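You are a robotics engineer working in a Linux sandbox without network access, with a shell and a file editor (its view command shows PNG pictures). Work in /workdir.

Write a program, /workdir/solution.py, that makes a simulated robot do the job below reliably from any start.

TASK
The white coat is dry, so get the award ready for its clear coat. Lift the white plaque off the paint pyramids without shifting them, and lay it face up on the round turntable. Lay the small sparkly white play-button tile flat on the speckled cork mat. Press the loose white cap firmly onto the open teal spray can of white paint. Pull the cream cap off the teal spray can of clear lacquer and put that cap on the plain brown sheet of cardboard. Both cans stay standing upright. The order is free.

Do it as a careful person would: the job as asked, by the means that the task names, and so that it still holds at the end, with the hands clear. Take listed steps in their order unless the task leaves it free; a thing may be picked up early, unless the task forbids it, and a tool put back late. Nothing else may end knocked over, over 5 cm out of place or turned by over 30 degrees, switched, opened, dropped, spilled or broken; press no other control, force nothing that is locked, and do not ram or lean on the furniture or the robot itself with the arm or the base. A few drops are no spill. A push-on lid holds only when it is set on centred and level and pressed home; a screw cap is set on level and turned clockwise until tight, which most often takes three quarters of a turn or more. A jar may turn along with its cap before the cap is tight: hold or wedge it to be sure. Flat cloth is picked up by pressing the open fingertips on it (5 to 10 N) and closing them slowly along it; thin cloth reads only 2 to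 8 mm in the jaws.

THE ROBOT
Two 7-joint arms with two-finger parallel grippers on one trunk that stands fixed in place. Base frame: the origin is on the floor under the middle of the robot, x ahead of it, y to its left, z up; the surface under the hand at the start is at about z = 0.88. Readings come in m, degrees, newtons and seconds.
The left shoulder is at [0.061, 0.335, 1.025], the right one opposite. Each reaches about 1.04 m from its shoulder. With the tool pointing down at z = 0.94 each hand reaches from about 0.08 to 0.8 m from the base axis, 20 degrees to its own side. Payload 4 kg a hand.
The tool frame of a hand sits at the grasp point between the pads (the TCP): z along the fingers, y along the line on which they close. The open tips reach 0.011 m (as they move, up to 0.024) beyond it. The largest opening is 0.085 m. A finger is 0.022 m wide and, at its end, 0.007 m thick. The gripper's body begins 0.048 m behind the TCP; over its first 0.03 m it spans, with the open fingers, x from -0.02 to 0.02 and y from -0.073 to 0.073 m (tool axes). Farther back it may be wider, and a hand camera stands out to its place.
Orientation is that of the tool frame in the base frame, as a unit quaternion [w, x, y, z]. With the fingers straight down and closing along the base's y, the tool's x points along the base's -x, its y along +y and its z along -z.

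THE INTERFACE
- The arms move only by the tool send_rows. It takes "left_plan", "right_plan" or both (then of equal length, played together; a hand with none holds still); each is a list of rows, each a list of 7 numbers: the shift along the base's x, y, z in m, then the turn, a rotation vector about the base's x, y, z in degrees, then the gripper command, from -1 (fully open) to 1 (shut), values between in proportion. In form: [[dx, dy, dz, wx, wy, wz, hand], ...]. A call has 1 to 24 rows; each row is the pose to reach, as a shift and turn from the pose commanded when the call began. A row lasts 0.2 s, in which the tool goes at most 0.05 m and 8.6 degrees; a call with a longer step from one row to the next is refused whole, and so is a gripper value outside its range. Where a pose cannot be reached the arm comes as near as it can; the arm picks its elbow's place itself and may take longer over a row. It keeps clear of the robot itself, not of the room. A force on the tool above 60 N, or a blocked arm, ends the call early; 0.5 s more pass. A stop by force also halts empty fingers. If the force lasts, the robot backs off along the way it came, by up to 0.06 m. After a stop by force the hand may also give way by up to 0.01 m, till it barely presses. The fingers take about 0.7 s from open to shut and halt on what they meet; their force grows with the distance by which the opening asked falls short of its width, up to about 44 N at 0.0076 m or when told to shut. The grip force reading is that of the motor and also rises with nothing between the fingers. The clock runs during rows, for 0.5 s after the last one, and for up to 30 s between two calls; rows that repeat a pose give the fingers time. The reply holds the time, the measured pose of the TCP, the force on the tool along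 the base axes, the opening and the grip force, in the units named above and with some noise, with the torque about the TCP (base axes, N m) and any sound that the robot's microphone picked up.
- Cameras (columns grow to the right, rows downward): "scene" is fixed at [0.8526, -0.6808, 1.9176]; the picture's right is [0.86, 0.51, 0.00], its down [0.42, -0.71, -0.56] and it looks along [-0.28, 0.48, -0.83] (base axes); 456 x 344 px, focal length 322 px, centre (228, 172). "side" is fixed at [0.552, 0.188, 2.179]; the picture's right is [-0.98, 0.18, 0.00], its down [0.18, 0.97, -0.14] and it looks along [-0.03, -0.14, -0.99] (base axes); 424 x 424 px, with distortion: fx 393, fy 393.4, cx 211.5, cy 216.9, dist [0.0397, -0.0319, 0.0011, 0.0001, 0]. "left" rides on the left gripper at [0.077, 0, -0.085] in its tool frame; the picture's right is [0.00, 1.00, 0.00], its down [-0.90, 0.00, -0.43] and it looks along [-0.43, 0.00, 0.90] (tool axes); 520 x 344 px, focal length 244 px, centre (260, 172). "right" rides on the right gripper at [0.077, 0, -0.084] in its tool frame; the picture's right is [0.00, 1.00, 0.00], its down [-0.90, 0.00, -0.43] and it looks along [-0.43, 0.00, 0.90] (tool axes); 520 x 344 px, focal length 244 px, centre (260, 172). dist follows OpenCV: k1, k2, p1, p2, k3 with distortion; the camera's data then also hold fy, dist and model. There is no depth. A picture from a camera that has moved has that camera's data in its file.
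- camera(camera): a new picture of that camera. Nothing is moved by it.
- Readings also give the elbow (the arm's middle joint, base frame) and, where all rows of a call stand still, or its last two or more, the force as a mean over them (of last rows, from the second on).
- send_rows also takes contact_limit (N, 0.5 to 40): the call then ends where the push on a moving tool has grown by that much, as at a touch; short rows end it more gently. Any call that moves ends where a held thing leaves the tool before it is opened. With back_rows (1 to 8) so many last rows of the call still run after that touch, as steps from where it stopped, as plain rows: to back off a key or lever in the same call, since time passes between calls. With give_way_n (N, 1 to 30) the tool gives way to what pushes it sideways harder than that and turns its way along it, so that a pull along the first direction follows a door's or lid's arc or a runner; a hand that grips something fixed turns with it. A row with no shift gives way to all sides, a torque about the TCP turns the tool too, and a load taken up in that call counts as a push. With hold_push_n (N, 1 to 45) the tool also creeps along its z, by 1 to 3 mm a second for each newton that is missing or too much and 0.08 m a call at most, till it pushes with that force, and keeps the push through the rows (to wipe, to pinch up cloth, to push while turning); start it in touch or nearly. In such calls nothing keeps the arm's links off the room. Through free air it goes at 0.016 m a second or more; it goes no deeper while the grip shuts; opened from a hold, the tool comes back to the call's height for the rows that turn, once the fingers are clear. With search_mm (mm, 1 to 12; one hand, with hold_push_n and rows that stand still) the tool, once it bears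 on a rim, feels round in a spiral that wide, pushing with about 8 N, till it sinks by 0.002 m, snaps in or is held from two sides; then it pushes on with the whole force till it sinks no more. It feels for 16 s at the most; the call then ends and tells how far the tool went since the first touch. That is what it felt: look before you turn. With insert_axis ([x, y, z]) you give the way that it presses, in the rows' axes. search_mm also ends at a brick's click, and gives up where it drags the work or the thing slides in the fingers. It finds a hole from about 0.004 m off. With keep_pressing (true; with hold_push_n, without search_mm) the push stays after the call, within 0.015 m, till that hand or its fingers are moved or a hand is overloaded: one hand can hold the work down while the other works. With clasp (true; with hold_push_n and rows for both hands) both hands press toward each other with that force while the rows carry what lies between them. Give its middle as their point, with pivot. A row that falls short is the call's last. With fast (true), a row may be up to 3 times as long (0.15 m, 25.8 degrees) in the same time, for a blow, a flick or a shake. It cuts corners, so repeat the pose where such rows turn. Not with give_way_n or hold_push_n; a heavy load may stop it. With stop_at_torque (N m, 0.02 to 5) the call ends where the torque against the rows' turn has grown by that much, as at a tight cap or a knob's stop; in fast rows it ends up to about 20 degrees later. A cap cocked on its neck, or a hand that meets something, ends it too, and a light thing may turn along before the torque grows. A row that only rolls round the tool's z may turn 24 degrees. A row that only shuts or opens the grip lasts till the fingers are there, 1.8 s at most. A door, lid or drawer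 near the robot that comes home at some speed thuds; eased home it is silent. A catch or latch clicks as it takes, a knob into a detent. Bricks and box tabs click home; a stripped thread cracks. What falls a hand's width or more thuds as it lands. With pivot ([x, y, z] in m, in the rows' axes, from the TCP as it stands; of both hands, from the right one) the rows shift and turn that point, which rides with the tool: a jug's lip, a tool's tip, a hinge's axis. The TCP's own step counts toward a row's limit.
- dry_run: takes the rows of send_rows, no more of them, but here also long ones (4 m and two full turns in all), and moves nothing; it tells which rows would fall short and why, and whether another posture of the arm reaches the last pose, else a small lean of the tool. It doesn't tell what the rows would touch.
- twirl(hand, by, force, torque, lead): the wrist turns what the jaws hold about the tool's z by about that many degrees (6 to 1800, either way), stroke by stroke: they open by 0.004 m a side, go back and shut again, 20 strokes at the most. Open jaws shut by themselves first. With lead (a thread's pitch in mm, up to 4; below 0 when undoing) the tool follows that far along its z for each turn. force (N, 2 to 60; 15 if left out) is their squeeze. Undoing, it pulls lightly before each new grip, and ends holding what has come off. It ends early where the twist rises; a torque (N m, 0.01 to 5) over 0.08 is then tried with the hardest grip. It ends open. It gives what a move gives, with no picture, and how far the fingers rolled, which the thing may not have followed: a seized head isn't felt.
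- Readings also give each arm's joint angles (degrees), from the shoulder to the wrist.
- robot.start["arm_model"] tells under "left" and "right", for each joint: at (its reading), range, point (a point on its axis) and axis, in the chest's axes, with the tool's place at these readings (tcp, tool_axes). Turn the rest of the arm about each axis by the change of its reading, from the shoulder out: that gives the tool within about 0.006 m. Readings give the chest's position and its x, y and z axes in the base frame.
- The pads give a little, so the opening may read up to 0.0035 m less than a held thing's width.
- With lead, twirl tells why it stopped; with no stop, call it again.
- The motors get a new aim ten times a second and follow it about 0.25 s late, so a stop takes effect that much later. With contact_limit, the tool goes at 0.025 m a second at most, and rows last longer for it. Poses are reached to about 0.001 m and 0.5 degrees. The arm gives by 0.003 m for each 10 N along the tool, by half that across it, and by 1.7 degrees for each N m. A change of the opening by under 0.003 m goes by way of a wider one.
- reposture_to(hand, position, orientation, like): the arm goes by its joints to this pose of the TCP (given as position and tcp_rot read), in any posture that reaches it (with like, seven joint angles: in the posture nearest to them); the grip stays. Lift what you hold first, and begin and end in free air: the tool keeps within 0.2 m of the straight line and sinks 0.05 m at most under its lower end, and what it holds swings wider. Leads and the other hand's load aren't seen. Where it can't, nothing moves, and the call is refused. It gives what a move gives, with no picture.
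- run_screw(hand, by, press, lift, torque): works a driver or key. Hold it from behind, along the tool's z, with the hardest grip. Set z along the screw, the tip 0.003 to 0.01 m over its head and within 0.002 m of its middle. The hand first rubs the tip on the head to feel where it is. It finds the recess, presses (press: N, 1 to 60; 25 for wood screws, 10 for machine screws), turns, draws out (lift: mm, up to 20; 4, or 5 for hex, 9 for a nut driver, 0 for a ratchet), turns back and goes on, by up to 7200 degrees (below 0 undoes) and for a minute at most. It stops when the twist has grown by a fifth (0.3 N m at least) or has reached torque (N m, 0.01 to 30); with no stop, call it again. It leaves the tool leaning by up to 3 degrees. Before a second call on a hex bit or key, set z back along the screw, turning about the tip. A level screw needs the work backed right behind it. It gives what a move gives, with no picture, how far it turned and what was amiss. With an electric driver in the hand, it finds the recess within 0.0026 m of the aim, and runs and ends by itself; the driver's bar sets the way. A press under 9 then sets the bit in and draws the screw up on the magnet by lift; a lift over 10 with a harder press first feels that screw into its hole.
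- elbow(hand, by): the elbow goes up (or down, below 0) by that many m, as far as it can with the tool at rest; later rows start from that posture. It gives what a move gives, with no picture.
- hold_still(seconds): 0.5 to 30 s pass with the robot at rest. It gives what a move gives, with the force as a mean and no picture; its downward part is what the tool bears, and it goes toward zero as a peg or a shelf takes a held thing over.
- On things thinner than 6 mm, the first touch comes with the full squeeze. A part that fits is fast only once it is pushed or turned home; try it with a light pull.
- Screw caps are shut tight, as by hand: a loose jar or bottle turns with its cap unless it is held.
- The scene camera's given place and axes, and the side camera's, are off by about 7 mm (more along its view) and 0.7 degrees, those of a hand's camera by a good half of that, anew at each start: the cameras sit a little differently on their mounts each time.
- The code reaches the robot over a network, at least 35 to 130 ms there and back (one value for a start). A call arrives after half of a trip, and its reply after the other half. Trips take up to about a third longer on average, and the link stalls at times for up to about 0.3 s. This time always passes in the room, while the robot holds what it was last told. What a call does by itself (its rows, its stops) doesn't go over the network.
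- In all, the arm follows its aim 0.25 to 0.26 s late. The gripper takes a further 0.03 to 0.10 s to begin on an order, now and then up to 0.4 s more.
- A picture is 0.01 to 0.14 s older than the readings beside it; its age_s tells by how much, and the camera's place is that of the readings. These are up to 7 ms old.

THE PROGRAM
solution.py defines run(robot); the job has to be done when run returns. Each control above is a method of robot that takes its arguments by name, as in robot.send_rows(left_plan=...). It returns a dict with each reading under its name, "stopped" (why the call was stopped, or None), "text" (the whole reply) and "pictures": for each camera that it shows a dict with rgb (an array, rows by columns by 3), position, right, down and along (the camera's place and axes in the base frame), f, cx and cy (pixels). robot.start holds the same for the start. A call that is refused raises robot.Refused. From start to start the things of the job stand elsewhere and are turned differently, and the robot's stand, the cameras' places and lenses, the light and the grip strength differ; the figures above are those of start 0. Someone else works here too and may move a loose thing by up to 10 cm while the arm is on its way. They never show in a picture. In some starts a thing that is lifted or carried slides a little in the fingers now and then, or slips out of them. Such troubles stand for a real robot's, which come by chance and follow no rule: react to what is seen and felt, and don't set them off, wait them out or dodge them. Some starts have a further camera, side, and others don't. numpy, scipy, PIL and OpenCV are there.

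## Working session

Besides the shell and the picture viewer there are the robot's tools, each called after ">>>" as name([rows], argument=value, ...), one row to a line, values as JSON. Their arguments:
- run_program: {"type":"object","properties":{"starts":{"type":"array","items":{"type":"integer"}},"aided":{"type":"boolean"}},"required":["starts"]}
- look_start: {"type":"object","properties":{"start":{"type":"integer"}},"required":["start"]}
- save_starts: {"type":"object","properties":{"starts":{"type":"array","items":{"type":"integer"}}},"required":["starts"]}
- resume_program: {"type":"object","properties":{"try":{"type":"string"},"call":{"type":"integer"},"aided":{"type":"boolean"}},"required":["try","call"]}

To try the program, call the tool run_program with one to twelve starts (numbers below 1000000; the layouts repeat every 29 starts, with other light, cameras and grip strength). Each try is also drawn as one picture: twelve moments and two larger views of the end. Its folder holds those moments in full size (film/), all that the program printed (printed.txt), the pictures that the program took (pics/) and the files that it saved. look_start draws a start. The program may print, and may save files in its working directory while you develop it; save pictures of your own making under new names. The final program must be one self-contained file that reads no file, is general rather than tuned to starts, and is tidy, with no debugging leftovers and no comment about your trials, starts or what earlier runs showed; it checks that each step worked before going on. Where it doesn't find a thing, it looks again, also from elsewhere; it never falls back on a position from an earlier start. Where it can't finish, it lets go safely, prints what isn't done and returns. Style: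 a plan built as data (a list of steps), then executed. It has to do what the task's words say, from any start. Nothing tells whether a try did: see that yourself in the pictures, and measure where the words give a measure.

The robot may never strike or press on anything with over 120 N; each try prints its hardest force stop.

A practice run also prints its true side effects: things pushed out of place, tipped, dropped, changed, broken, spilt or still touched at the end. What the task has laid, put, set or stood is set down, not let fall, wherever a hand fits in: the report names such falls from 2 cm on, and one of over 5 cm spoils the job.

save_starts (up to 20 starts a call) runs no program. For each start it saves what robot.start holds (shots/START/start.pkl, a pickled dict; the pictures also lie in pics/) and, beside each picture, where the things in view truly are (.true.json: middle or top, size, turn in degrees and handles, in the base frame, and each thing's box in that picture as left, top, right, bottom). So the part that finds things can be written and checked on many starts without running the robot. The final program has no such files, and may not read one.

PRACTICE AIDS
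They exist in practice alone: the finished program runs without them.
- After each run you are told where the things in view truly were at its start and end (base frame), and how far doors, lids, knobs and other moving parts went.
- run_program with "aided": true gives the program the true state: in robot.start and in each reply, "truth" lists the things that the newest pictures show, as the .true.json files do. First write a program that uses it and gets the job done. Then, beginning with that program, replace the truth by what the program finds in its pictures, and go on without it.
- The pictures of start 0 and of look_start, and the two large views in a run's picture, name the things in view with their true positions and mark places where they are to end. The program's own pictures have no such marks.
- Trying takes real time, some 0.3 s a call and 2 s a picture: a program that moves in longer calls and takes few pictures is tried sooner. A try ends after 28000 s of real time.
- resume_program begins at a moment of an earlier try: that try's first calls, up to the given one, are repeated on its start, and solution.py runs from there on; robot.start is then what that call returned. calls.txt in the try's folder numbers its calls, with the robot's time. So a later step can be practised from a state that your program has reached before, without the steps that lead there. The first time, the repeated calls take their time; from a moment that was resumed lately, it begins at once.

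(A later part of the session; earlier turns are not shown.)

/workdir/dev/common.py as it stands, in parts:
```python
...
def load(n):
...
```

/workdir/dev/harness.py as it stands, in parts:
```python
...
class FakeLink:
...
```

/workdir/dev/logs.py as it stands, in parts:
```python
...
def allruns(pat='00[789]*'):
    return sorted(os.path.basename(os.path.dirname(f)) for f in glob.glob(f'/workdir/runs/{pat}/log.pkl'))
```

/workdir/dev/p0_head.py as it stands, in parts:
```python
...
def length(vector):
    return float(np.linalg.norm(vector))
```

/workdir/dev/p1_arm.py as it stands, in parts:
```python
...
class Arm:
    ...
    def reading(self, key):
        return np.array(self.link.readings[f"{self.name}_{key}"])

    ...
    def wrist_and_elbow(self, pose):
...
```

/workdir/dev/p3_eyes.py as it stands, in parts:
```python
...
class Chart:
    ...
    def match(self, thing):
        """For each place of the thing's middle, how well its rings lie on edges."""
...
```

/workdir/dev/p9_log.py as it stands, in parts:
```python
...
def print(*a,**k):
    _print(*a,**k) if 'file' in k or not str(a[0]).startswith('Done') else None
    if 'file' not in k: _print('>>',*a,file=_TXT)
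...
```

```bash
cd /workdir/runs; sed -n '28,110p' 010_start1/trace.txt | cut -c1-230
```

```text
#12 camera left look<look<close_in<approach<take<_staged white cap
   = look OK [0.60] need 0.28 moved 1.2 white cap mid [0.3882, 0.2503, 0.9054] yaw -0 lean 0.0 err -1.8,0.3,0.4 truetilt 0
  57.5 L go<close_in<approach<take<_staged n1 p[0.3752, 0.2943, 0.9458] h-75 t50 F[0.0, 0.0, -0.5] op0.0855 J[91, -42, 108, 128, -14, 41, 106]  
#13 camera left look<look<close_in<approach<take<_staged white cap
   = look OK [0.62] need 0.28 moved 0.2 white cap mid [0.3881, 0.2501, 0.9054] yaw -0 lean 0.0 err -1.9,0.1,0.4 truetilt 0
  58.9 L go<take<_staged n1 p[0.3788, 0.2829, 0.9363] h-75 t50 F[0.1, 0.3, -0.4] op0.0855 J[94, -43, 109, 130, -15, 38, 107]  
  61.3 L feel<take<_staged n9 p[0.3885, 0.2496, 0.9085] h-75 t50 F[-0.5, 0.7, -0.2] op0.0855 J[102, -47, 112, 133, -15, 27, 106]  
  62.1 L go<trim<take<_staged n1 p[0.3885, 0.25, 0.9088] h-75 t50 F[0.1, 0.1, -0.7] op0.0855 J[102, -47, 112, 133, -15, 27, 106]  
  63.3 L set_opening<take<_staged n2 p[0.3885, 0.25, 0.9088] h-75 t50 F[-0.6, -0.4, 0.0] op0.0694 J[102, -47, 112, 133, -15, 27, 106]  
  64.6 L set_opening<take<_staged n2 p[0.3884, 0.25, 0.909] h-75 t50 F[0.1, 0.7, 0.4] op0.0654 J[102, -47, 112, 133, -15, 27, 106]  
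  66.0 L go<lift<_staged n4 p[0.3871, 0.2508, 0.9381] h-75 t50 F[-0.5, 0.4, 0.0] op0.0654 J[99, -42, 108, 131, -18, 33, 105]  
#14 camera left look_in_hand<lift<_staged white cap [tile [0.374, 0.151, 0.883]->[0.347, 0.097, 0.883] yaw 101.0 tilt 0] [white cap [0.39, 0.25, 0.905]->[0.387, 0.25, 0.934] yaw -90.0 tilt 0]
   = look_in_hand OK [0.62 0.55] need 0.28 moved 2.5 white cap mid [0.3851, 0.2494, 0.9334] yaw 0 lean 0.1 err -1.9,-0.6,-0.6 truetilt 0
  71.8 L go<travel<carry<put_aside<_staged n18 p[0.4374, 0.2941, 0.9438] h-75 t-40 F[-0.3, -0.4, -0.7] op0.0654 J[175, -43, 129, 94, 49, 99, 14]  
#15 camera left look_in_hand<carry<put_aside<_staged white cap [white cap [0.387, 0.25, 0.934]->[0.436, 0.298, 0.943] yaw -166.0 tilt 90]
   = look_in_hand OK [0.46 0.39] need 0.28 moved 0.9 white cap mid [0.434, 0.2986, 0.9436] yaw 15 lean 90.1 err -2.0,0.6,0.6 truetilt 90
  73.5 L go<set_down<put_aside<_staged n1 p[0.4377, 0.2946, 0.9431] h-75 t-40 F[-0.4, 1.1, -1.5] op0.0654 J[175, -43, 129, 94, 49, 99, 14]  
  74.3 L go<set_down<put_aside<_staged n1 p[0.4369, 0.2954, 0.9259] h-75 t-40 F[0.3, -0.3, 0.3] op0.0654 J[175, -45, 129, 96, 50, 97, 12]  
  76.5 L feel<set_down<put_aside<_staged n14 p[0.4377, 0.2946, 0.9136] h-75 t-40 F[-1.1, 0.3, 1.2] op0.0654 J[175, -46, 129, 96, 50, 96, 11]  stopped in row 8 (left hand): the force on the tool changed by as much as was asked; the
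  77.8 L set_opening<let_go<set_down<put_aside<_staged n2 p[0.4377, 0.2946, 0.9136] h-75 t-40 F[0.0, -0.6, -0.6] op0.0849 J[175, -46, 129, 96, 50, 96, 11]  
  79.0 L go<let_go<set_down<put_aside<_staged n3 p[0.444, 0.2691, 0.9447] h-75 t-40 F[-0.2, -0.3, 0.5] op0.0849 J[175, -49, 120, 90, 52, 105, 9]  
  80.0 L go<let_go<set_down<put_aside<_staged n2 p[0.4502, 0.2442, 0.9749] h-75 t-40 F[0.6, -0.5, 0.1] op0.0849 J[175, -54, 109, 84, 55, 117, 5]  
>> Trouble: the left hand did not get where it was sent.
  81.1 L go<travel<choose<approach<take<stand_up n2 p[0.4473, 0.2516, 1.0003] h-75 t-30 F[0.3, 0.3, -1.0] op0.0849 J[168, -44, 109, 87, 49, 107, 13]  
#16 camera left look<look<close_in<approach<take<stand_up white cap [white cap [0.436, 0.298, 0.943]->[0.44, 0.299, 0.913] yaw -165.0 tilt 90]
   = look OK [0.60] need 0.28 moved 3.7 white cap mid [0.438, 0.2986, 0.9134] yaw 16 lean 90.1 err -2.0,-0.4,0.4 truetilt 90
  83.4 L go<close_in<approach<take<stand_up<turn_lid_up n1 p[0.4465, 0.271, 0.9683] h-75 t-30 F[0.6, 0.0, 0.0] op0.0849 J[165, -46, 109, 92, 51, 103, 11]  
#17 camera left look<look<close_in<approach<take<stand_up white cap
   = look OK [0.59] need 0.28 moved 0.6 white cap mid [0.4381, 0.2992, 0.9134] yaw 15 lean 90.1 err -1.9,0.2,0.4 truetilt 90
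  85.9 L go<take<stand_up<turn_lid_up<press_cap_on n1 p[0.4449, 0.2787, 0.9547] h-75 t-30 F[-0.4, -0.9, -0.3] op0.0849 J[164, -47, 110, 94, 51, 101, 10]  
  88.3 L feel<take<stand_up<turn_lid_up<press_cap_on n9 p[0.4394, 0.3, 0.914] h-75 t-30 F[-0.5, -0.7, -0.6] op0.0849 J[161, -49, 112, 100, 54, 96, 8]  
  89.0 L go<trim<take<stand_up<turn_lid_up<press_cap_on n1 p[0.4394, 0.3002, 0.914] h-75 t-30 F[-0.1, -1.0, -1.0] op0.0849 J[161, -49, 112, 100, 54, 96, 8]  
  89.8 L go<trim<take<stand_up<turn_lid_up<press_cap_on n1 p[0.4379, 0.2986, 0.9131] h-75 t-30 F[-0.9, -0.5, 0.7] op0.0849 J[161, -49, 112, 100, 54, 96, 8]  
  91.0 L set_opening<take<stand_up<turn_lid_up<press_cap_on n2 p[0.4379, 0.2987, 0.913] h-75 t-30 F[-0.5, 0.0, 0.2] op0.0689 J[161, -49, 112, 100, 54, 96, 8]  
  92.9 L set_opening<take<stand_up<turn_lid_up<press_cap_on n2 p[0.438, 0.2986, 0.9133] h-75 t-30 F[0.1, 0.5, 0.3] op0.064 J[161, -49, 112, 100, 54, 96, 8]  
  94.2 L go<lift<stand_up<turn_lid_up<press_cap_on n4 p[0.4376, 0.2985, 0.9432] h-74 t-30 F[0.6, -0.3, -0.6] op0.064 J[160, -46, 110, 98, 52, 99, 10]  
#18 camera left look_in_hand<lift<stand_up<turn_lid_up<press_cap_on white cap [white cap [0.44, 0.299, 0.913]->[0.438, 0.299, 0.942] yaw -164.0 tilt 90]
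   = look_in_hand OK [0.60 0.54] need 0.28 moved 2.3 white cap mid [0.4355, 0.2986, 0.9428] yaw 15 lean 90.0 err -2.5,-0.4,0.8 truetilt 90
 100.0 L go<travel<carry<put_aside<stand_up<turn_lid_up n16 p[0.4382, 0.2998, 0.9358] h-65 t60 F[-0.6, -0.2, -0.8] op0.064 J[93, -89, 78, 127, 52, 44, 35]  
#19 camera left look_in_hand<carry<put_aside<stand_up<turn_lid_up<press_cap_on white cap [white cap [0.438, 0.299, 0.942]->[0.439, 0.298, 0.936] yaw -93.0 tilt 1]
   = look_in_hand OK [0.68 0.62] need 0.28 moved 0.6 white cap mid [0.4367, 0.2981, 0.9348] yaw 10 lean 0.3 err -2.3,0.1,-1.2 truetilt 1
 101.6 L go<set_down<put_aside<stand_up<turn_lid_up<press_cap_on n1 p[0.4383, 0.2995, 0.9358] h-65 t60 F[0.9, -0.6, 0.6] op0.064 J[93, -89, 78, 127, 52, 44, 34]  
 102.4 L go<set_down<put_aside<stand_up<turn_lid_up<press_cap_on n1 p[0.438, 0.3004, 0.9176] h-65 t60 F[0.3, -0.3, 0.1] op0.064 J[93, -91, 81, 127, 54, 44, 35]  
 104.9 L feel<set_down<put_aside<stand_up<turn_lid_up<press_cap_on n14 p[0.4383, 0.3002, 0.9056] h-65 t60 F[-0.4, 0.9, -0.6] op0.064 J[93, -92, 82, 128, 56, 43, 36]  stopped in row 10 (left hand): the force on the tool changed by 
 106.1 L set_opening<let_go<set_down<put_aside<stand_up<turn_lid_up n2 p[0.4376, 0.2996, 0.9055] h-65 t60 F[0.1, 0.4, 0.1] op0.085 J[93, -92, 83, 128, 56, 43, 36]  
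 107.3 L go<let_go<set_down<put_aside<stand_up<turn_lid_up n3 p[0.4229, 0.3322, 0.9255] h-65 t60 F[0.0, -0.1, -0.2] op0.085 J[88, -92, 78, 125, 49, 50, 40]  
 108.3 L go<let_go<set_down<put_aside<stand_up<turn_lid_up n2 p[0.4017, 0.3798, 0.9553] h-65 t60 F[-0.8, -0.9, 0.8] op0.085 J[82, -92, 72, 120, 41, 60, 46]  
#20 camera left look<look<put_aside<stand_up<turn_lid_up<press_cap_on white cap [white cap [0.439, 0.298, 0.936]->[0.439, 0.299, 0.905] yaw -93.0 tilt 0]
   = look OK [0.58] need 0.28 moved 1.1 white cap mid [0.4369, 0.2996, 0.9054] yaw 10 lean 0.0 err -2.1,0.6,0.4 truetilt 0
 113.7 L go<travel<choose<approach<is_open_on_top<turn_lid_up n18 p[0.4361, 0.2981, 1.0435] h-5 t-0 F[0.7, -0.1, -0.1] op0.085 J[128, -21, 106, 96, 21, 77, -20]  
#21 camera left look<look<close_in<approach<is_open_on_top<turn_lid_up white cap
   = look OK [0.65] need 0.28 moved 1.6 white cap mid [0.4375, 0.2981, 0.9054] yaw 10 lean 0.0 err -1.5,-0.9,0.4 truetilt 0
 115.1 L go<close_in<approach<is_open_on_top<turn_lid_up<press_cap_on n1 p[0.437, 0.2963, 1.0027] h-5 t-0 F[0.0, 0.3, 0.4] op0.085 J[131, -24, 108, 102, 24, 71, -23]  
#22 camera left look<look<close_in<approach<is_open_on_top<turn_lid_up white cap
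   = look OK [0.64] need 0.28 moved 0.3 white cap mid [0.4375, 0.2978, 0.9054] yaw 10 lean 0.0 err -1.5,-1.2,0.4 truetilt 0
 117.5 L set_opening<is_open_on_top<turn_lid_up<press_cap_on n2 p[0.437, 0.2967, 1.0031] h-5 t-0 F[0.2, 0.3, -0.1] op0.0 J[130, -24, 108, 102, 24, 71, -23]  
 118.5 L go<is_open_on_top<turn_lid_up<press_cap_on n2 p[0.4378, 0.2972, 0.9664] h-5 t-0 F[0.0, -0.4, -0.9] op0.0 J[133, -26, 112, 106, 27, 65, -26]  
 120.7 L feel<is_open_on_top<turn_lid_up<press_cap_on n11 p[0.4372, 0.2976, 0.9539] h-5 t-0 F[0.2, 0.8, -0.2] op0.0 J[134, -27, 112, 108, 28, 63, -27]  stopped in row 8 (left hand): the force on the tool changed by as much as was 
 121.9 L go<is_open_on_top<turn_lid_up<press_cap_on n3 p[0.4377, 0.2976, 1.0044] h-5 t0 F[0.6, -0.3, 0.6] op0.0 J[130, -24, 108, 102, 24, 71, -23]  
 123.7 L set_opening<is_open_on_top<turn_lid_up<press_cap_on n2 p[0.4375, 0.2975, 1.0044] h-5 t-0 F[-0.3, 0.4, 0.4] op0.0849 J[130, -24, 108, 102, 24, 71, -23]  
 125.3 L go<travel<choose<approach<take<press_cap_on n2 p[0.4241, 0.3, 1.0143] h-5 t8 F[0.5, 1.1, 0.4] op0.0849 J[112, -14, 97, 110, 17, 60, -16]  
#23 camera left look<look<close_in<approach<take<press_cap_on white cap
   = look OK [0.65] need 0.28 moved 0.2 white cap mid [0.4374, 0.298, 0.9054] yaw 10 lean 0.0 err -1.6,-1.0,0.4 truetilt 0
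 126.9 L go<close_in<approach<take<press_cap_on n1 p[0.4283, 0.3002, 0.9758] h-6 t8 F[0.8, -0.2, 0.2] op0.0849 J[121, -18, 104, 114, 22, 54, -21]  
#24 camera left look<look<close_in<approach<take<press_cap_on white cap
   = look OK [0.60] need 0.28 moved 0.2 white cap mid [0.4375, 0.2978, 0.9054] yaw 10 lean 0.0 err -1.5,-1.2,0.4 truetilt 0
 128.4 L go<take<press_cap_on n1 p[0.4308, 0.2988, 0.9602] h-5 t8 F[0.2, 0.2, 0.2] op0.0849 J[124, -19, 107, 115, 25, 52, -23]  
 130.7 L feel<take<press_cap_on n9 p[0.4364, 0.2979, 0.9158] h-5 t8 F[0.1, 0.3, 0.7] op0.0849 J[132, -24, 115, 119, 33, 45, -30]  
 131.5 L go<trim<take<press_cap_on n1 p[0.4365, 0.2978, 0.9161] h-5 t8 F[-0.1, -0.4, -0.1] op0.0849 J[132, -24, 115, 119, 33, 45, -30]  
 132.7 L set_opening<take<press_cap_on n2 p[0.4365, 0.2978, 0.9161] h-5 t8 F[0.6, 0.2, -0.2] op0.0688 J[132, -24, 115, 119, 33, 45, -30]  
 134.1 L set_opening<take<press_cap_on n2 p[0.4365, 0.2978, 0.9162] h-5 t8 F[0.0, 0.3, 0.6] op0.0637 J[132, -24, 115, 119, 33, 45, -30]  
 135.4 L go<lift<press_cap_on n4 p[0.437, 0.2982, 0.9457] h-5 t8 F[0.1, -0.6, -0.2] op0.0637 J[128, -21, 111, 116, 28, 50, -26]  
#25 camera left look_in_hand<lift<press_cap_on white cap [white cap [0.439, 0.299, 0.905]->[0.439, 0.298, 0.935] yaw -94.0 tilt 0]
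   = look_in_hand OK [0.55 0.48] need 0.28 moved 2.0 white cap mid [0.4378, 0.2962, 0.9347] yaw 10 lean 0.1 err -1.2,-1.8,-0.3 truetilt 0
 141.2 L go<travel<bring_beside<press_cap_on n19 p[0.5564, 0.2776, 1.1304] h-7 t8 F[0.7, 0.0, -0.1] op0.0637 J[146, -29, 112, 69, 30, 89, -19]  
#26 camera left look_in_hand<bring_beside<press_cap_on white cap [white cap [0.439, 0.298, 0.935]->[0.558, 0.277, 1.119] yaw -95.0 tilt 0]
   = look_in_hand OK [0.54 0.48] need 0.28 moved 1.0 white cap mid [0.5564, 0.2751, 1.1194] yaw 8 lean 0.4 err -1.6,-1.9,0.4 truetilt 0
#27 camera left look<look<bring_beside<press_cap_on white can
   = look OK [0.66] need 0.28 moved 1.3 white can mid [0.6163, 0.2672, 0.983] yaw 0 lean 0.0 err -1.7,-1.8,13.0 truetilt 0
 144.5 L go<press_home<press_cap_on n5 p[0.6162, 0.2698, 1.1321] h-7 t8 F[0.6, -0.4, -0.2] op0.0637 J[158, -37, 118, 53, 36, 96, -17]  
#28 camera left look_in_hand<press_home<press_cap_on white cap [white cap [0.558, 0.277, 1.12]->[0.618, 0.269, 1.121] yaw -95.0 tilt 0]
   = look_in_hand OK [0.60 0.53] need 0.28 moved 0.7 white cap mid [0.6165, 0.2677, 1.1206] yaw 8 lean 0.3 err -1.5,-1.3,-0.4 truetilt 0
 146.5 L go<press_home<press_cap_on n2 p[0.6166, 0.2692, 1.1021] h-7 t8 F[0.1, -0.5, 0.7] op0.0637 J[156, -38, 117, 59, 36, 90, -19]  
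```

```bash
cd /workdir/runs; grep -n "STAGED" 010_start11/trace.txt; awk '/STAGED/{f=1} f' 010_start11/trace.txt | grep -v "^ *[0-9.]* L \|camera left\|= .* \(white\|tile\|mat\|plaque\|turntable\)" | awk '/lay_cap/{g=1} g' | cut -c1-200 | sed -n 1,70p
```

```text
64:>> STAGED
 221.4 R go<travel<overlook<find<lay_cap n19 p[0.5739, -0.2437, 1.1707] h-35 t15 F[-1.4, -0.1, -1.0] op0.085 J[32, 22, 28, 59, 0, 89, -42]  
#38 camera right find<lay_cap cream cap
 223.9 R go<travel<overlook<find<lay_cap n8 p[0.4451, -0.3037, 1.1088] h4 t40 F[-0.1, 0.6, -0.4] op0.085 J[43, -19, 26, 122, 25, 38, -25]  
#39 camera right find<lay_cap cream cap
 226.9 R go<travel<overlook<find<lay_cap n8 p[0.5832, -0.3437, 1.1704] h45 t15 F[0.0, 0.3, 0.1] op0.085 J[135, -35, 105, 58, 28, 94, 27]  
#40 camera right find<lay_cap cream cap
   = search FAIL [0.32 0.29 0.28] need 0.35 moved 0.0 cream cap mid [0.638, -0.2881, 1.1291] yaw 0 lean 0.1 err 49.0,-27.1,210.1 truetilt 138
 254.1 R go<tour<find<lay_cap n7 p[0.4199, -0.25, 1.1987] h95 t8 F[0.0, 0.0, -0.1] op0.085 J[128, -28, 81, 72, 23, 104, 55]  
#42 camera right tour<find<lay_cap cream cap
 260.1 R go<tour<find<lay_cap n11 p[0.4205, -0.2004, 1.2507] h10 t22 F[-0.3, -0.3, 0.3] op0.085 J[83, -9, 47, 78, 15, 87, -22]  
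#44 camera right tour<find<lay_cap cream cap
 263.8 R go<tour<find<lay_cap n3 p[0.5184, -0.2391, 1.2497] h5 t42 F[0.0, -0.1, 0.0] op0.085 J[79, -13, 47, 91, 29, 60, -30]  
#46 camera right tour<find<lay_cap cream cap
 267.4 R go<tour<find<lay_cap n5 p[0.469, -0.4593, 1.252] h-30 t25 F[-0.1, -0.7, -0.4] op0.085 J[69, -6, 72, 75, 16, 83, -23]  
#48 camera right tour<find<lay_cap cream cap
   = search OK [0.36 0.35 0.33] need 0.35 moved 228.7 cream cap mid [0.5974, -0.2632, 0.9054] yaw 0 lean 0.0 err 8.4,-2.2,-13.6 truetilt 138
 300.6 R go<travel<choose<approach<take<lay_cap n12 p[0.5386, -0.2382, 0.9891] h-23 t40 F[-0.2, 0.0, 0.4] op0.085 J[70, 18, 51, 118, 34, 24, -75]  
#49 camera right look<look<close_in<approach<take<lay_cap cream cap
   = look FAIL [0.26] need 0.28 moved 0.0 cream cap mid [0.5974, -0.2632, 0.9054] yaw 0 lean 0.0 err 8.4,-2.2,-13.6 truetilt 138
 307.7 R go<travel<overlook<find<look<close_in n4 p[0.5318, -0.2217, 1.1686] h-32 t15 F[-0.2, 0.4, 0.5] op0.085 J[48, 18, 42, 67, -2, 86, -40]  
#50 camera right find<look<close_in<approach<take<lay_cap cream cap
 310.4 R go<travel<overlook<find<look<close_in n8 p[0.4048, -0.2892, 1.1109] h8 t40 F[0.3, 0.8, 0.6] op0.085 J[62, -30, 28, 125, 40, 49, -43]  
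#51 camera right find<look<close_in<approach<take<lay_cap cream cap
 313.0 R go<travel<overlook<find<look<close_in n8 p[0.5452, -0.3197, 1.1688] h48 t15 F[-0.3, 0.5, 0.7] op0.085 J[129, -39, 85, 67, 36, 96, 18]  
#52 camera right find<look<close_in<approach<take<lay_cap cream cap
   = search FAIL [0.33 0.33 0.32] need 0.35 moved 0.0 cream cap mid [0.5974, -0.2632, 0.9054] yaw 0 lean 0.0 err 8.4,-2.2,-13.6 truetilt 138
 336.9 R go<tour<find<look<close_in<approach n6 p[0.4185, -0.2507, 1.2012] h95 t8 F[0.5, 0.2, -0.5] op0.085 J[133, -36, 70, 71, 32, 110, 45]  
#54 camera right tour<find<look<close_in<approach<take cream cap
 342.8 R go<tour<find<look<close_in<approach n11 p[0.4198, -0.2006, 1.2499] h10 t22 F[0.7, -0.2, 0.2] op0.085 J[95, -12, 54, 78, 20, 88, -27]  
#56 camera right tour<find<look<close_in<approach<take cream cap
 345.5 R go<tour<find<look<close_in<approach n3 p[0.5175, -0.2391, 1.2515] h5 t42 F[0.0, 0.8, 0.2] op0.085 J[89, -16, 52, 90, 35, 64, -34]  
#58 camera right tour<find<look<close_in<approach<take cream cap
 349.0 R go<tour<find<look<close_in<approach n5 p[0.4705, -0.4597, 1.2496] h-30 t25 F[-0.2, 0.7, 0.4] op0.085 J[84, -15, 73, 75, 29, 87, -34]  
#60 camera right tour<find<look<close_in<approach<take cream cap
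   = search OK [0.35 0.35 0.35] need 0.35 moved 297.4 cream cap mid [0.3055, -0.3073, 0.9405] yaw 179 lean 90.0 err -283.5,-46.3,21.5 truetilt 138
 382.0 R go<travel<choose<approach<take<lay_cap n11 p[0.2896, -0.3084, 1.0475] h5 t8 F[0.2, -0.2, 0.7] op0.085 J[78, -29, 41, 121, 24, 76, -38]  
#61 camera right look<look<close_in<approach<take<lay_cap cream cap
   = look OK [0.35] need 0.28 moved 2.4 cream cap mid [0.307, -0.3055, 0.9405] yaw 179 lean 90.0 err -282.0,-44.5,21.5 truetilt 138
 387.3 R go<close_in<approach<take<lay_cap n1 p[0.2955, -0.3058, 1.0068] h5 t8 F[0.2, 0.7, 0.3] op0.085 J[80, -27, 47, 127, 25, 67, -38]  
#62 camera right look<look<close_in<approach<take<lay_cap cream cap
   = look OK [0.33] need 0.28 moved 4.4 cream cap mid [0.3112, -0.3066, 0.9405] yaw -180 lean 90.0 err -277.8,-45.6,21.5 truetilt 138
 392.5 R go<take<lay_cap n1 p[0.3026, -0.3064, 0.9915] h6 t8 F[0.3, 0.8, 0.1] op0.085 J[81, -25, 51, 128, 26, 63, -37]  
 394.9 R feel<take<lay_cap n9 p[0.311, -0.3071, 0.9481] h6 t8 F[-0.1, 0.2, 0.8] op0.085 J[86, -21, 62, 134, 28, 51, -35]  
 395.8 R go<trim<take<lay_cap n1 p[0.3107, -0.307, 0.9481] h6 t8 F[-0.7, -0.1, -0.4] op0.085 J[86, -21, 62, 134, 28, 51, -35]  
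 397.0 R set_opening<take<lay_cap n2 p[0.3107, -0.307, 0.9481] h6 t8 F[-0.2, -0.2, -0.1] op0.0692 J[86, -21, 62, 134, 28, 51, -35]  
 398.6 R set_opening<take<lay_cap n2 p[0.3107, -0.307, 0.9481] h6 t8 F[-1.2, -0.1, -0.5] op0.0 J[86, -21, 62, 134, 28, 51, -35]  
 400.4 R set_opening<take<lay_cap n2 p[0.3107, -0.307, 0.9481] h6 t8 F[-0.2, 0.0, 0.2] op0.0852 J[86, -21, 62, 134, 28, 51, -35]  
 401.6 R go<take<lay_cap n3 p[0.3035, -0.308, 0.998] h6 t8 F[-0.3, -0.8, 0.4] op0.0852 J[81, -26, 50, 127, 26, 64, -37]  
 402.6 R go<take<lay_cap n2 p[0.2971, -0.3083, 1.0473] h5 t8 F[-0.5, -0.3, 0.4] op0.0852 J[78, -28, 42, 120, 24, 75, -37]  
 405.6 R go<travel<choose<approach<take<lay_cap n8 p[0.2996, -0.315, 1.048] h36 t8 F[-0.2, 0.6, -0.1] op0.0852 J[91, -38, 47, 119, 29, 81, -15]  
#63 camera right look<look<close_in<approach<take<lay_cap cream cap
   = look OK [0.35] need 0.28 moved 5.6 cream cap mid [0.3066, -0.3035, 0.9405] yaw -179 lean 90.0 err -282.4,-42.5,21.5 truetilt 138
 411.1 R go<close_in<approach<take<lay_cap n1 p[0.2992, -0.3081, 1.0068] h36 t8 F[0.2, -0.1, 0.1] op0.0852 J[93, -38, 52, 125, 31, 73, -17]  
#64 camera right look<look<close_in<approach<take<lay_cap cream cap
   = look OK [0.32] need 0.28 moved 4.7 cream cap mid [0.3078, -0.2989, 0.9405] yaw -179 lean 90.0 err -281.2,-37.9,21.5 truetilt 138
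 416.8 R go<take<lay_cap n1 p[0.3018, -0.3018, 0.9927] h36 t8 F[-0.5, 0.9, -0.1] op0.0852 J[94, -36, 54, 127, 32, 69, -18]  
 419.2 R feel<take<lay_cap n9 p[0.3075, -0.2996, 0.9471] h36 t8 F[-0.7, 0.3, 0.4] op0.0852 J[99, -35, 64, 133, 37, 60, -20]  
 420.0 R go<trim<take<lay_cap n1 p[0.3076, -0.2997, 0.9472] h36 t8 F[-0.3, 0.1, -0.1] op0.0852 J[99, -35, 64, 133, 37, 60, -20]  
 420.8 R go<trim<take<lay_cap n1 p[0.3081, -0.2989, 0.9485] h36 t8 F[-0.1, 0.4, -1.0] op0.0852 J[99, -35, 64, 133, 37, 60, -20]  
 422.0 R set_opening<take<lay_cap n2 p[0.308, -0.299, 0.9485] h36 t8 F[0.3, 0.8, -0.5] op0.0693 J[99, -35, 64, 133, 37, 60, -20]  
 423.6 R set_opening<take<lay_cap n2 p[0.308, -0.299, 0.9485] h36 t8 F[-0.5, 0.2, 0.4] op0.0 J[99, -35, 64, 133, 37, 60, -20]  
 425.2 R set_opening<take<lay_cap n2 p[0.308, -0.299, 0.9485] h36 t8 F[0.0, -0.7, 0.4] op0.0855 J[99, -35, 64, 133, 37, 60, -20]  
 426.4 R go<take<lay_cap n3 p[0.3019, -0.3021, 0.9992] h36 t8 F[-0.3, -0.1, 0.4] op0.0855 J[94, -37, 53, 127, 32, 71, -18]  
 427.4 R go<take<lay_cap n2 p[0.2963, -0.308, 1.0476] h36 t8 F[0.2, 0.6, -0.7] op0.0855 J[91, -38, 46, 119, 28, 80, -16]  
 430.7 R go<travel<choose<approach<take<lay_cap n10 p[0.2974, -0.3235, 1.0431] h68 t16 F[0.8, -0.2, 0.7] op0.0855 J[99, -56, 43, 120, 34, 88, 5]  
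#65 camera right look<look<close_in<approach<take<lay_cap cream cap
   = look OK [0.46 0.44 0.44] need 0.40 moved 11.4 cream cap mid [0.2965, -0.3006, 0.9405] yaw -0 lean 90.0 err -292.5,-39.6,21.5 truetilt 138
 439.7 R go<travel<choose<approach<take<lay_cap n16 p[0.2819, -0.2951, 1.048] h-21 t8 F[0.5, 0.3, -0.2] op0.0855 J[65, -21, 31, 120, 18, 74, -60]  
#66 camera right look<look<close_in<approach<take<lay_cap cream cap
   = look OK [0.43 0.43 0.42] need 0.40 moved 41.3 cream cap mid [0.3072, -0.3356, 0.9597] yaw 3 lean 90.0 err -281.8,-74.6,40.7 truetilt 138
```

```bash
cd /workdir/dev; export OMP_NUM_THREADS=1; cat > t9.py <<'EOF'
exec(open('harness.py').read())
import sys,collections
D=collections.defaultdict(list)
for r in allruns(sys.argv[1]):
    L=pickle.load(open(f'/workdir/runs/{r}/log.pkl','rb'))
    for e in L:
        if e['cam'] not in('left','right'): continue
        a=Arm(FakeLink(e['read']),e['cam']); w,el=a.wrist_and_elbow(a.pose); real=a.reading('elbow')
        who=e['who'].split('<'); k=[x for x in who if x in('survey','press_cap_on','lay_tile','lay_plaque','pull_cap_off','lay_cap','shift_can','review','stand_up','find')]
        D[e['cam'],k[0] if k else '?'].append([length(el-real),el[2]-real[2],real[2]])
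for k,a in sorted(D.items()):
    a=np.array(a); print(k,len(a),'dist med %.2f max %.2f | lower med %.2f max %.2f | z min %.2f'%(np.median(a[:,0]),a[:,0].max(),np.median(a[:,1]),a[:,1].max(),a[:,2].min()))
EOF
python3 t9.py '0[01][09]*'
```

```text
('left', '?') 55 dist med 0.02 max 0.23 | lower med 0.00 max 0.08 | z min 1.25
('left', 'find') 73 dist med 0.12 max 0.55 | lower med 0.02 max 0.24 | z min 1.19
('left', 'lay_tile') 130 dist med 0.06 max 0.25 | lower med 0.00 max 0.10 | z min 1.31
('left', 'press_cap_on') 157 dist med 0.02 max 0.18 | lower med 0.00 max 0.05 | z min 1.32
('left', 'pull_cap_off') 60 dist med 0.12 max 0.37 | lower med 0.04 max 0.22 | z min 1.07
('left', 'review') 57 dist med 0.18 max 0.34 | lower med 0.03 max 0.09 | z min 1.33
('left', 'stand_up') 10 dist med 0.21 max 0.48 | lower med 0.08 max 0.37 | z min 1.02
('left', 'survey') 80 dist med 0.00 max 0.04 | lower med 0.00 max 0.00 | z min 1.44
('right', '?') 33 dist med 0.01 max 0.08 | lower med -0.00 max 0.01 | z min 1.30
('right', 'find') 189 dist med 0.13 max 0.60 | lower med 0.02 max 0.36 | z min 1.08
('right', 'lay_cap') 71 dist med 0.02 max 0.43 | lower med 0.00 max 0.18 | z min 1.26
('right', 'lay_plaque') 114 dist med 0.01 max 0.13 | lower med 0.00 max 0.03 | z min 1.28
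('right', 'pull_cap_off') 60 dist med 0.02 max 0.11 | lower med 0.00 max 0.02 | z min 1.30
('right', 'review') 86 dist med 0.12 max 0.33 | lower med 0.01 max 0.09 | z min 1.35
('right', 'shift_can') 72 dist med 0.09 max 0.37 | lower med 0.01 max 0.22 | z min 1.12
('right', 'stand_up') 5 dist med 0.14 max 0.22 | lower med 0.02 max 0.05 | z min 1.37
('right', 'survey') 80 dist med 0.00 max 0.05 | lower med 0.00 max 0.01 | z min 1.44
```

```bash
cd /workdir/dev; python3 logs.py 010_start11 "[38,39,40,49,61,65]" 3 1.0
```

```text
(no output)
```

View /workdir/dev/m.png

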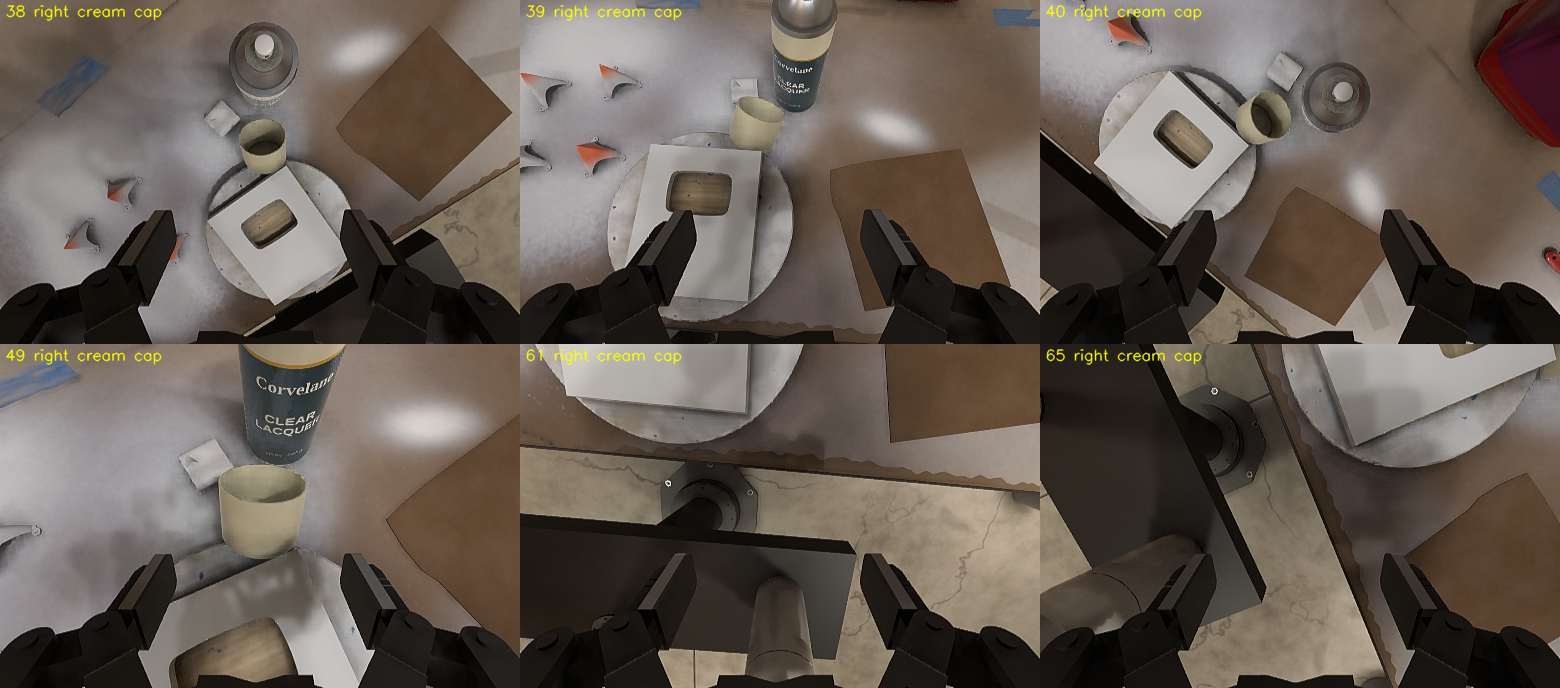

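```bash
cd /workdir/runs; cat > ../dev/scores.py <<'EOF'
import re,glob,sys,collections,numpy as np
D=collections.defaultdict(list)
for f in sorted(glob.glob(f'/workdir/runs/{sys.argv[1]}/trace.txt')):
    for l in open(f):
        m=re.match(r'   = (\w+) (OK|FAIL) \[([^\]]*)\] need (\S+) moved (\S+) (.*?) mid .*? err (\S+),(\S+),(\S+)',l)
        if m and m[3]:
            e=np.hypot(float(m[7]),float(m[8])); s=max(map(float,m[3].split()))
            D[m[1],m[6],m[2],'true' if e<7 else 'FALSE'].append(s)
for k,a in sorted(D.items()): print(k,len(a),np.sort(a)[:4],'med %.2f max %.2f'%(np.median(a),max(a)))
EOF
python3 ../dev/scores.py '010*'; grep -h "park" 010_start2/trace.txt | cut -c1-170 | head
```

```text
('look', 'cardboard', 'OK', 'true') 21 [0.45 0.47 0.5  0.51] med 0.64 max 0.73
('look', 'cream cap', 'FAIL', 'FALSE') 3 [0.06 0.15 0.26] med 0.15 max 0.26
('look', 'cream cap', 'OK', 'FALSE') 12 [0.32 0.33 0.35 0.35] med 0.41 max 0.46
('look', 'cream cap', 'OK', 'true') 20 [0.59 0.61 0.61 0.62] med 0.66 max 0.72
('look', 'lacquer can', 'OK', 'true') 82 [0.41 0.43 0.48 0.49] med 0.61 max 0.70
('look', 'mat', 'OK', 'true') 22 [0.51 0.53 0.54 0.57] med 0.59 max 0.68
('look', 'plaque', 'OK', 'true') 50 [0.62 0.62 0.63 0.64] med 0.69 max 0.74
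('look', 'tile', 'OK', 'FALSE') 1 [0.72] med 0.72 max 0.72
('look', 'tile', 'OK', 'true') 52 [0.48 0.59 0.64 0.69] med 0.74 max 0.77
('look', 'turntable', 'OK', 'true') 22 [0.47 0.49 0.5  0.51] med 0.59 max 0.69
('look', 'white can', 'OK', 'true') 36 [0.48 0.55 0.58 0.58] med 0.64 max 0.71
('look', 'white cap', 'OK', 'true') 48 [0.54 0.55 0.56 0.56] med 0.63 max 0.67
('look_in_hand', 'cream cap', 'OK', 'true') 22 [0.49 0.53 0.55 0.56] med 0.58 max 0.64
('look_in_hand', 'lacquer can', 'OK', 'true') 5 [0.57 0.58 0.6  0.61] med 0.60 max 0.62
('look_in_hand', 'plaque', 'OK', 'true') 25 [0.57 0.58 0.58 0.59] med 0.62 max 0.66
('look_in_hand', 'tile', 'OK', 'true') 23 [0.56 0.58 0.58 0.59] med 0.63 max 0.66
('look_in_hand', 'white cap', 'OK', 'true') 60 [0.45 0.46 0.46 0.48] med 0.58 max 0.68
('search', 'cream cap', 'FAIL', 'FALSE') 3 [0.32 0.33 0.33] med 0.33 max 0.33
('search', 'cream cap', 'OK', 'FALSE') 4 [0.35 0.35 0.36 0.39] med 0.35 max 0.39
('search', 'cream cap', 'OK', 'true') 1 [0.51] med 0.51 max 0.51
('search', 'lacquer can', 'OK', 'true') 1 [0.66] med 0.66 max 0.66
('search', 'plaque', 'OK', 'true') 3 [0.62 0.66 0.75] med 0.66 max 0.75
('search', 'tile', 'OK', 'true') 1 [0.8] med 0.80 max 0.80
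('search', 'white cap', 'OK', 'true') 4 [0.54 0.56 0.66 0.69] med 0.61 max 0.69
('survey', 'cardboard', 'OK', 'true') 12 [0.53 0.57 0.6  0.6 ] med 0.65 max 0.69
('survey', 'lacquer can', 'OK', 'true') 12 [0.49 0.55 0.57 0.59] med 0.62 max 0.68
('survey', 'mat', 'OK', 'true') 12 [0.51 0.56 0.57 0.59] med 0.61 max 0.70
('survey', 'plaque', 'OK', 'true') 12 [0.49 0.53 0.54 0.55] med 0.56 max 0.65
('survey', 'tile', 'OK', 'true') 12 [0.55 0.6  0.6  0.62] med 0.68 max 0.80
('survey', 'turntable', 'OK', 'true') 12 [0.6  0.61 0.62 0.64] med 0.68 max 0.77
('survey', 'white can', 'OK', 'true') 12 [0.52 0.53 0.57 0.57] med 0.60 max 0.64
('survey', 'white cap', 'OK', 'true') 12 [0.53 0.54 0.56 0.57] med 0.60 max 0.69
  51.5 R go<travel<park<_staged n7 p[0.2983, -0.5997, 1.211] h-45 t15 F[-0.4, -0.2, -0.6] op0.0852 J[-46, -4, 2, 82, 0, 86, 4]  
 189.7 L go<travel<park n13 p[0.2992, 0.6015, 1.2082] h45 t15 F[0.9, 0.2, -0.3] op0.0854 J[33, -15, 61, 83, 17, 88, -14]  
 230.7 R go<travel<park<pull_cap_off n20 p[0.32, -0.5644, 1.2121] h-30 t15 F[0.5, 0.2, -0.3] op0.0851 J[-56, -4, -9, 81, -5, 88, 16]  
 231.8 R go<travel<park<pull_cap_off n2 p[0.3011, -0.6024, 1.2101] h-45 t15 F[0.3, 0.8, 0.7] op0.0851 J[-58, -3, -7, 81, -2, 86, 5]  
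 279.8 L go<travel<park n20 p[0.4395, 0.2832, 1.2109] h10 t40 F[-0.2, -0.5, 0.1] op0.0849 J[134, 26, 148, 103, -17, 58, 5]  
 282.1 L go<travel<park n8 p[0.2986, 0.6017, 1.2123] h45 t15 F[-0.5, 0.6, -0.2] op0.0849 J[91, 5, 150, 82, -6, 87, 13]  
 303.7 R go<travel<park<review n9 p[0.2993, -0.599, 1.2082] h-45 t15 F[0.7, -0.6, 0.1] op0.0851 J[-69, -3, -18, 82, -2, 86, 6]  
 319.2 L go<travel<park<review n9 p[0.2974, 0.5998, 1.2124] h45 t15 F[0.2, -0.3, 0.0] op0.0849 J[56, -30, 57, 82, 35, 99, -33]  
 340.5 R go<travel<park n7 p[0.2978, -0.5989, 1.2097] h-45 t15 F[1.1, 0.2, 0.0] op0.0851 J[-83, -3, -29, 81, -4, 86, 8]  
```

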